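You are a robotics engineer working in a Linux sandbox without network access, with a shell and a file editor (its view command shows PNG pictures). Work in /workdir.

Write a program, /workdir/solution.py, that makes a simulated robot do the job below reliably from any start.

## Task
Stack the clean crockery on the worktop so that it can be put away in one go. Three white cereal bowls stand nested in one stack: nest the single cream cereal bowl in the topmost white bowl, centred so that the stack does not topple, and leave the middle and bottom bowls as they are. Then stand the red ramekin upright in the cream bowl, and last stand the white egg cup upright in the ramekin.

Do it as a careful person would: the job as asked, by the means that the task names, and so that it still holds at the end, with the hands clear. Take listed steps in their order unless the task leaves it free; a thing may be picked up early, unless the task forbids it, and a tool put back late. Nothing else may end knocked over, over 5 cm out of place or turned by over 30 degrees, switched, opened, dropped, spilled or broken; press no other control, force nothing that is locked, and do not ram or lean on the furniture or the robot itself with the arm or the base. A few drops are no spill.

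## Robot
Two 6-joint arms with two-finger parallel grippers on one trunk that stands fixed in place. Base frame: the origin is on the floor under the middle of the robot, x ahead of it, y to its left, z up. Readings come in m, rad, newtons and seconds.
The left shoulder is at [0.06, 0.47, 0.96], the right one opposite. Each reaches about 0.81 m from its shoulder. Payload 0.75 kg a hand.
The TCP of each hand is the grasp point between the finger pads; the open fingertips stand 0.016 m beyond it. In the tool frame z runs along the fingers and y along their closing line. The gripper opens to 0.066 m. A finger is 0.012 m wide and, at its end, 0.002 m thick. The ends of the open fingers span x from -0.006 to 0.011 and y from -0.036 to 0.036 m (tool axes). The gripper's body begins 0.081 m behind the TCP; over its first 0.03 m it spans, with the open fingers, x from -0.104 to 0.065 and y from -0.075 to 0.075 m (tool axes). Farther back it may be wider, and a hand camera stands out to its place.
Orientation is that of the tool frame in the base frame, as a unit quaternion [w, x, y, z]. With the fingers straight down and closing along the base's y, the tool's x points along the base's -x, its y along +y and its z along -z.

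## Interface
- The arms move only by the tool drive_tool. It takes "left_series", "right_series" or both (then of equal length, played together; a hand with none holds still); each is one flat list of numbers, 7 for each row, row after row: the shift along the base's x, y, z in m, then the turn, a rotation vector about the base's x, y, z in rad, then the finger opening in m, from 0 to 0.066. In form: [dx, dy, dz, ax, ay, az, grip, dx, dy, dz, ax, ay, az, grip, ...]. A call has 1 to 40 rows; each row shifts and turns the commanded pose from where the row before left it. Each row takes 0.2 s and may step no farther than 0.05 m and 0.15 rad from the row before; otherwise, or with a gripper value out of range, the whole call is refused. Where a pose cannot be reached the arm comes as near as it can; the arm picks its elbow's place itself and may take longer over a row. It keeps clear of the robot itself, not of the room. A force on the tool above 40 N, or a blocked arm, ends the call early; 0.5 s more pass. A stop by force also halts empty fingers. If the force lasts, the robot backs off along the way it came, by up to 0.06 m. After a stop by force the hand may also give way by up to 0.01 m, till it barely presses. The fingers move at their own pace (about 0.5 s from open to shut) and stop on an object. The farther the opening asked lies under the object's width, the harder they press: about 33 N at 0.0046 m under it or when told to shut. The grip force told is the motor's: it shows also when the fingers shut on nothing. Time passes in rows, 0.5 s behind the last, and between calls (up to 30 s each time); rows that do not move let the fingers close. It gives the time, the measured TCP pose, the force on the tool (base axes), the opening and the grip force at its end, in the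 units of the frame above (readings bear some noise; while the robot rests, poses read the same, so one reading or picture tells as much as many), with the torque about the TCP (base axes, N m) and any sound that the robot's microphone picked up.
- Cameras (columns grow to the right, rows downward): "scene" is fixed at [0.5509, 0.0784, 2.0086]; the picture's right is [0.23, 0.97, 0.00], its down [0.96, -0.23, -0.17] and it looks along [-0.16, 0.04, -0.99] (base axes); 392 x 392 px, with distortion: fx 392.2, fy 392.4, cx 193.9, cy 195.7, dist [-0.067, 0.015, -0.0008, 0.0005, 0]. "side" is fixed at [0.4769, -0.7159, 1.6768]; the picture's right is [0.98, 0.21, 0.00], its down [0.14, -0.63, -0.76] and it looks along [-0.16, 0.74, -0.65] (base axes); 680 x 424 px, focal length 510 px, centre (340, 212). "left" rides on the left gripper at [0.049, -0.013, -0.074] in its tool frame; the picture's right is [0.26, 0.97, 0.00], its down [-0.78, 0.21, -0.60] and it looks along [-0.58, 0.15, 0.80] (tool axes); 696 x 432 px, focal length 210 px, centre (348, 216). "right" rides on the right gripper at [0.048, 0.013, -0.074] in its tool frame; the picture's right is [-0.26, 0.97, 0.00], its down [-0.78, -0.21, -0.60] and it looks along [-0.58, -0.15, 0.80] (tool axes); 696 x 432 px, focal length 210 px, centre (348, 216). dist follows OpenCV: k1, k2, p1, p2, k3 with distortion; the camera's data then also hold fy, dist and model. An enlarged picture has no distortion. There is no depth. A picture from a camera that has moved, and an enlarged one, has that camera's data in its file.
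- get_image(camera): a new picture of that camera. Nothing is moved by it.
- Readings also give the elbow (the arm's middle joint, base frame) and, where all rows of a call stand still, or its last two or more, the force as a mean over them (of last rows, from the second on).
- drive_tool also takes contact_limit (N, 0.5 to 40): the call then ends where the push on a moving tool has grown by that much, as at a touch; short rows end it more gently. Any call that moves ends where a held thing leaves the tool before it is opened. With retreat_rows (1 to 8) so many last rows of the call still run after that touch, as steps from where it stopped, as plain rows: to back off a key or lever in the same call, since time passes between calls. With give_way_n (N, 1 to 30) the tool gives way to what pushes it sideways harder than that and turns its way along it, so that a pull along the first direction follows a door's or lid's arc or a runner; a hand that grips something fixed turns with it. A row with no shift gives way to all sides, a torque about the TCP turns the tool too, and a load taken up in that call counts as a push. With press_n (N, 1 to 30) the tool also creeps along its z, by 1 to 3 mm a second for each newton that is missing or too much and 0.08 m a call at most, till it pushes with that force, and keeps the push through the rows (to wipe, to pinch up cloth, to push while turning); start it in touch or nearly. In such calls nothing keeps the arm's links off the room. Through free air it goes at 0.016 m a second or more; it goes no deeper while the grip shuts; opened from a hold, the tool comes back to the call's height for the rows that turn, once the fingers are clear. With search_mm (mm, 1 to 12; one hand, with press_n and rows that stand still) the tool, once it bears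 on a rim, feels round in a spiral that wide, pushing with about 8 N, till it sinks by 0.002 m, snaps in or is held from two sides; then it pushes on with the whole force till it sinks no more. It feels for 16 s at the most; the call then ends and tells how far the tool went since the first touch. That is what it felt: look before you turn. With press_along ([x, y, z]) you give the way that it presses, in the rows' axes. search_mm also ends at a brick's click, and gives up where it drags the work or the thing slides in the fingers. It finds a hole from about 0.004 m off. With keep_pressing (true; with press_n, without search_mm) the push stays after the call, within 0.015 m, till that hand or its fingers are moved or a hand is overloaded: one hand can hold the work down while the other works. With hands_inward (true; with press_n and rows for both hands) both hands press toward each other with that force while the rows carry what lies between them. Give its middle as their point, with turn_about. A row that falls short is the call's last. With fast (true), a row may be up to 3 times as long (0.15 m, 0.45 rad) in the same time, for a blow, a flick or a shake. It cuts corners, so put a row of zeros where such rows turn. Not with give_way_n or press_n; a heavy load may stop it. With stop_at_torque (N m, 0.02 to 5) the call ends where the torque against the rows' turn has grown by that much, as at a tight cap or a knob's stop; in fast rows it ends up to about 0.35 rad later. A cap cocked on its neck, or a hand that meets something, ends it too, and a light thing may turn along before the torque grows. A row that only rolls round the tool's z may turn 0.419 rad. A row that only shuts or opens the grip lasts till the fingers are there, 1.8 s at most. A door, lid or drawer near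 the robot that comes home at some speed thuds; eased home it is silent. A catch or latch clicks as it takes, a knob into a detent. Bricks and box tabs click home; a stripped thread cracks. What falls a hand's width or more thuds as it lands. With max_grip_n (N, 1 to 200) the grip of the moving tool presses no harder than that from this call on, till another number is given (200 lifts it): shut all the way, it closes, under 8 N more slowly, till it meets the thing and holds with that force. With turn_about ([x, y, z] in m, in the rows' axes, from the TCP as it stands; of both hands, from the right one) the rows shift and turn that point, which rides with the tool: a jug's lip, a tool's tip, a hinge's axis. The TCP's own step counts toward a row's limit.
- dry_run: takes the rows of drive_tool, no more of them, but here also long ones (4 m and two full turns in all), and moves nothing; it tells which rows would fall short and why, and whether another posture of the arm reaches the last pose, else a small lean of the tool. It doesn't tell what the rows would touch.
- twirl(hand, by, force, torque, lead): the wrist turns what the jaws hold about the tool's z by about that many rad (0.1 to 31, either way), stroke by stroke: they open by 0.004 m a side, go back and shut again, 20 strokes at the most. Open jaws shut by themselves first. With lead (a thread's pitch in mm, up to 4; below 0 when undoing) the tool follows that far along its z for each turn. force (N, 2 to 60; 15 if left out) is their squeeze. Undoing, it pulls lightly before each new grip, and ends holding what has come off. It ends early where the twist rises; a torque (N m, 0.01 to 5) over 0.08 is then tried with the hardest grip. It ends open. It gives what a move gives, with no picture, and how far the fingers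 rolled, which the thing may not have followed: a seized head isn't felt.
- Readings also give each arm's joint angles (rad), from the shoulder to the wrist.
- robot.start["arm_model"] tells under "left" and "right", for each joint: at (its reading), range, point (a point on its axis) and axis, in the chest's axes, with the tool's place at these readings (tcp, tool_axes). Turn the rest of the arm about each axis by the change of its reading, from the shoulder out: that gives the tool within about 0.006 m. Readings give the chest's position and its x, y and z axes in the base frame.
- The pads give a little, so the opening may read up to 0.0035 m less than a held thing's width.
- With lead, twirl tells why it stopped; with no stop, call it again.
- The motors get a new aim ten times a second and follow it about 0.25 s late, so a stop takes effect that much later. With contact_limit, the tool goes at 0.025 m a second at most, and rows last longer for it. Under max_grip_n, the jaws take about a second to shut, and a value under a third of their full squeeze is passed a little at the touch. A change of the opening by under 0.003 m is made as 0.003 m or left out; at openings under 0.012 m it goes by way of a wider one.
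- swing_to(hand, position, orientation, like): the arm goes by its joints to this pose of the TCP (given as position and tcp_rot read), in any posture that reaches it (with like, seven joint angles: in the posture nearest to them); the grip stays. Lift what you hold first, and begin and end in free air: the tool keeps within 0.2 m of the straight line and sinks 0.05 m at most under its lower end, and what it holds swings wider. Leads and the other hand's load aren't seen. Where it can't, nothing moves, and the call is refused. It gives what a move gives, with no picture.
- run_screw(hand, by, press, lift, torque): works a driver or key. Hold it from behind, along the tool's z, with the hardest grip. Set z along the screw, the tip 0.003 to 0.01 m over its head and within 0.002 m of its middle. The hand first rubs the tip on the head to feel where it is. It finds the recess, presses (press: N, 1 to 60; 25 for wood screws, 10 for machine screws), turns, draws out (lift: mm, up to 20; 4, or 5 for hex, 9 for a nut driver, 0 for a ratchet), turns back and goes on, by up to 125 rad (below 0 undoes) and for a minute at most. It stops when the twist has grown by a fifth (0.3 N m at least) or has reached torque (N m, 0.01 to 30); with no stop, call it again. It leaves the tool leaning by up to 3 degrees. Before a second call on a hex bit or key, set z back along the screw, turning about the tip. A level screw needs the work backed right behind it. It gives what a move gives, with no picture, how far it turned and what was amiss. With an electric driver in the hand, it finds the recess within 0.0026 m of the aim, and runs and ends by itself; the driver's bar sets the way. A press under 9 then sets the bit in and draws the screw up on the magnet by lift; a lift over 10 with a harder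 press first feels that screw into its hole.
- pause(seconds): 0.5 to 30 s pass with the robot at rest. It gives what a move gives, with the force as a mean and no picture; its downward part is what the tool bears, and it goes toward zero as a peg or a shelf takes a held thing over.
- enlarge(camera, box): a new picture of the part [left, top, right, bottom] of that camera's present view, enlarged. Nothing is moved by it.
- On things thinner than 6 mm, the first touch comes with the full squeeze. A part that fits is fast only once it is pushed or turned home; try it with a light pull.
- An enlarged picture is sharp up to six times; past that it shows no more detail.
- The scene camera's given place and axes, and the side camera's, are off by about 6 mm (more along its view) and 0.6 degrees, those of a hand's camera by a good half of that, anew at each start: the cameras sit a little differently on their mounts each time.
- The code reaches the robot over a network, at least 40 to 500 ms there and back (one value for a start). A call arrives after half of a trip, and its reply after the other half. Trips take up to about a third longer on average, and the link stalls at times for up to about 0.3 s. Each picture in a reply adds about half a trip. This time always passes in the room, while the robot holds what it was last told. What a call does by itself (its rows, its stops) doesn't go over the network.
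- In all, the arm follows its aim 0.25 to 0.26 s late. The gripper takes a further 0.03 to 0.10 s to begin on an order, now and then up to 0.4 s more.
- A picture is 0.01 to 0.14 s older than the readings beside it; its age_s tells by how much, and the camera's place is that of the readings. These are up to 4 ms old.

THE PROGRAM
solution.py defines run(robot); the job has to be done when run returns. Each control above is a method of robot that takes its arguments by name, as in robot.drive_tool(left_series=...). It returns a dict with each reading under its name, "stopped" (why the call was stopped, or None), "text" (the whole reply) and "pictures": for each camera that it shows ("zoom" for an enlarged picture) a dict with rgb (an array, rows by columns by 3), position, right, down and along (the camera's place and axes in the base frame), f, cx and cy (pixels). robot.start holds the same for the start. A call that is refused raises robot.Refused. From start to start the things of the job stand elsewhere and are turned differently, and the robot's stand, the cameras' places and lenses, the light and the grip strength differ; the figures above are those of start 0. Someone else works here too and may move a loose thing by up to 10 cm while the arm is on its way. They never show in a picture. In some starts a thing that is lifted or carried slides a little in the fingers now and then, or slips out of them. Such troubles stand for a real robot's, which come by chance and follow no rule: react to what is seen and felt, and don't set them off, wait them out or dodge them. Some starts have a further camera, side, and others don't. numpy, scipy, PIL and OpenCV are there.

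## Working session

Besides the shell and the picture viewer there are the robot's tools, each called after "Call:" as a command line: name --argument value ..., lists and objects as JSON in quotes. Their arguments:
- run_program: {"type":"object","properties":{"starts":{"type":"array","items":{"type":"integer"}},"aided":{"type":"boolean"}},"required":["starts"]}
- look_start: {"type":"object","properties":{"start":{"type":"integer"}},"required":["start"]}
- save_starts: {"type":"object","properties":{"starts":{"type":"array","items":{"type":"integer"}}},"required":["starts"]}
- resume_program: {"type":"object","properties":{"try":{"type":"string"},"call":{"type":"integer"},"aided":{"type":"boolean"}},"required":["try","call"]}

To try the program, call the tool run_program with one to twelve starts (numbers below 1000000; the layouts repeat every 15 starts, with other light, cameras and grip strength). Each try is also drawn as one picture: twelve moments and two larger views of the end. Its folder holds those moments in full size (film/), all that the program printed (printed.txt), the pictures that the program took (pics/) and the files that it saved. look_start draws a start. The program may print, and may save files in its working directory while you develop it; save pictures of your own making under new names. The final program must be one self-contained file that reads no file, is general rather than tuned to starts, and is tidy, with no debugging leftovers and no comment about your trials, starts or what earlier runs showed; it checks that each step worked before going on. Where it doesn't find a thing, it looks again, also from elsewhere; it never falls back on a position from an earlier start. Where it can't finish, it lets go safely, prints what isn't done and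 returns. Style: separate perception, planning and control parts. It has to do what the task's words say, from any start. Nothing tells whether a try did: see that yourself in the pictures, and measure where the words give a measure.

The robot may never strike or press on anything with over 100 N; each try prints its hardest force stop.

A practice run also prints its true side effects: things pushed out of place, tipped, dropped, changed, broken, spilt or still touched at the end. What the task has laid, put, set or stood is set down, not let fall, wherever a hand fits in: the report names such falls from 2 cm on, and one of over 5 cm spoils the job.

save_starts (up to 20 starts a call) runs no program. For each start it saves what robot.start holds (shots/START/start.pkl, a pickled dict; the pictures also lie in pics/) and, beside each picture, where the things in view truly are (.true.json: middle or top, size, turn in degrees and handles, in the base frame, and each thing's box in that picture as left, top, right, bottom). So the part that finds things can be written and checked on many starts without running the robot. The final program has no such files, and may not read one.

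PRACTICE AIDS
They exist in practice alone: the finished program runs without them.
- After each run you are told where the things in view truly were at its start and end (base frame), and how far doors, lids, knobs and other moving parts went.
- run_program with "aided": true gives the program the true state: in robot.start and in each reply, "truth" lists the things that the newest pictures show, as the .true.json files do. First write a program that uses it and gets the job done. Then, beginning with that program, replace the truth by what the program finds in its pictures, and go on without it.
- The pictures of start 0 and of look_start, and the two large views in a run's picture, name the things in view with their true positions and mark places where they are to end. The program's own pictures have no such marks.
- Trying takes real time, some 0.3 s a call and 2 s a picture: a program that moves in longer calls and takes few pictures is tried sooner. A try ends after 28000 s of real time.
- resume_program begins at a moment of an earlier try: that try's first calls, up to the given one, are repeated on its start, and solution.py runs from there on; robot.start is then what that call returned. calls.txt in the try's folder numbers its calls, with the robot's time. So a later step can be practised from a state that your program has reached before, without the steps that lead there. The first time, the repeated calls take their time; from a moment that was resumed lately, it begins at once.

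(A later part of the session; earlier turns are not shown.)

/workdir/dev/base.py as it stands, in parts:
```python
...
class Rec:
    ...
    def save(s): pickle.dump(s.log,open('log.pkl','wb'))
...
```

```bash
cd /workdir && cmp solution.py runs/037_start1523/solution.py && cmp solution.py runs/034_start1500/solution.py && echo same && cat runs/034_start15*/printed.txt runs/037_start15*/printed.txt | cut -c1-200 | sed 's/row [0-9]*/row N/' | sort | uniq -c; python3 -c "
from PIL import Image
W=Image.new('RGB',(1280,1200))
for i,s in enumerate((1517,1522)):
    W.paste(Image.open('runs/037_start%d/film.png'%s).crop((0,0,1280,600)),(0,600*i))
W.save('/tmp/m.png')"
```

```text
same
     24 Done: all is stacked.
      1 Setback: right arm: stopped in row N (right hand): the force on the tool passed its limit at 40 N (the readings are from after the stop); the commanded pose is now the measured one
      4 Setback: right arm: stopped in row N (right hand): the held thing left the tool; the commanded pose is now the measured one
      2 Setback: the cream bowl has slid down the fingers
      8 Setback: the cream bowl is not where it was
      1 Setback: the ramekin has slid down the fingers
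      1 Setback: the ramekin is not where it was
```

View /tmp/m.png

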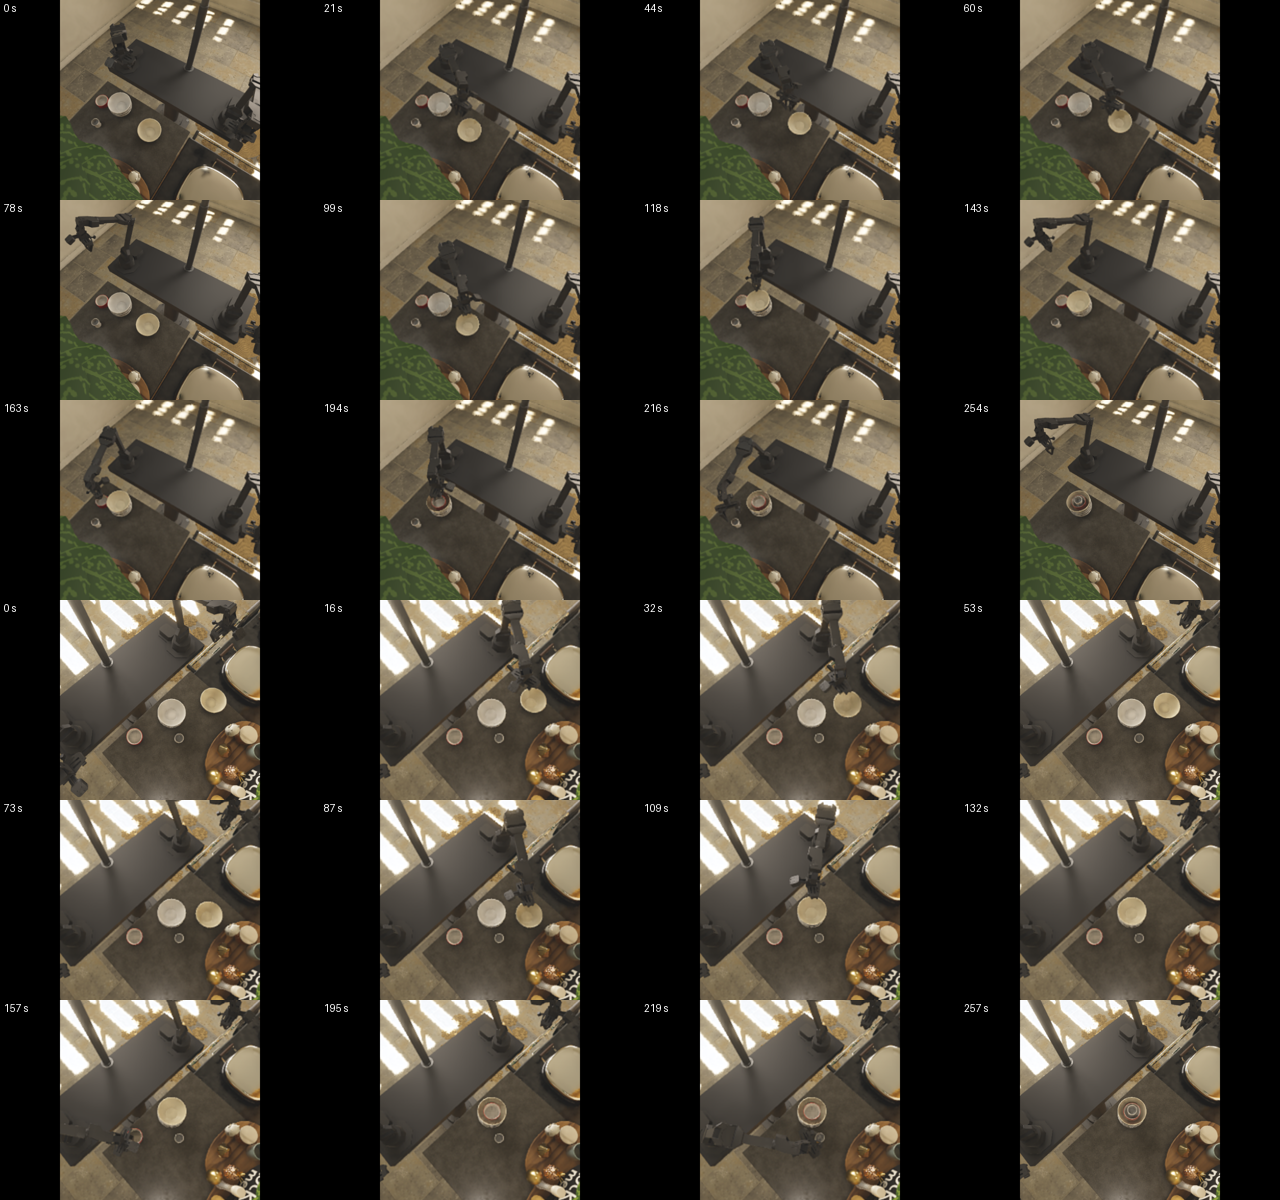

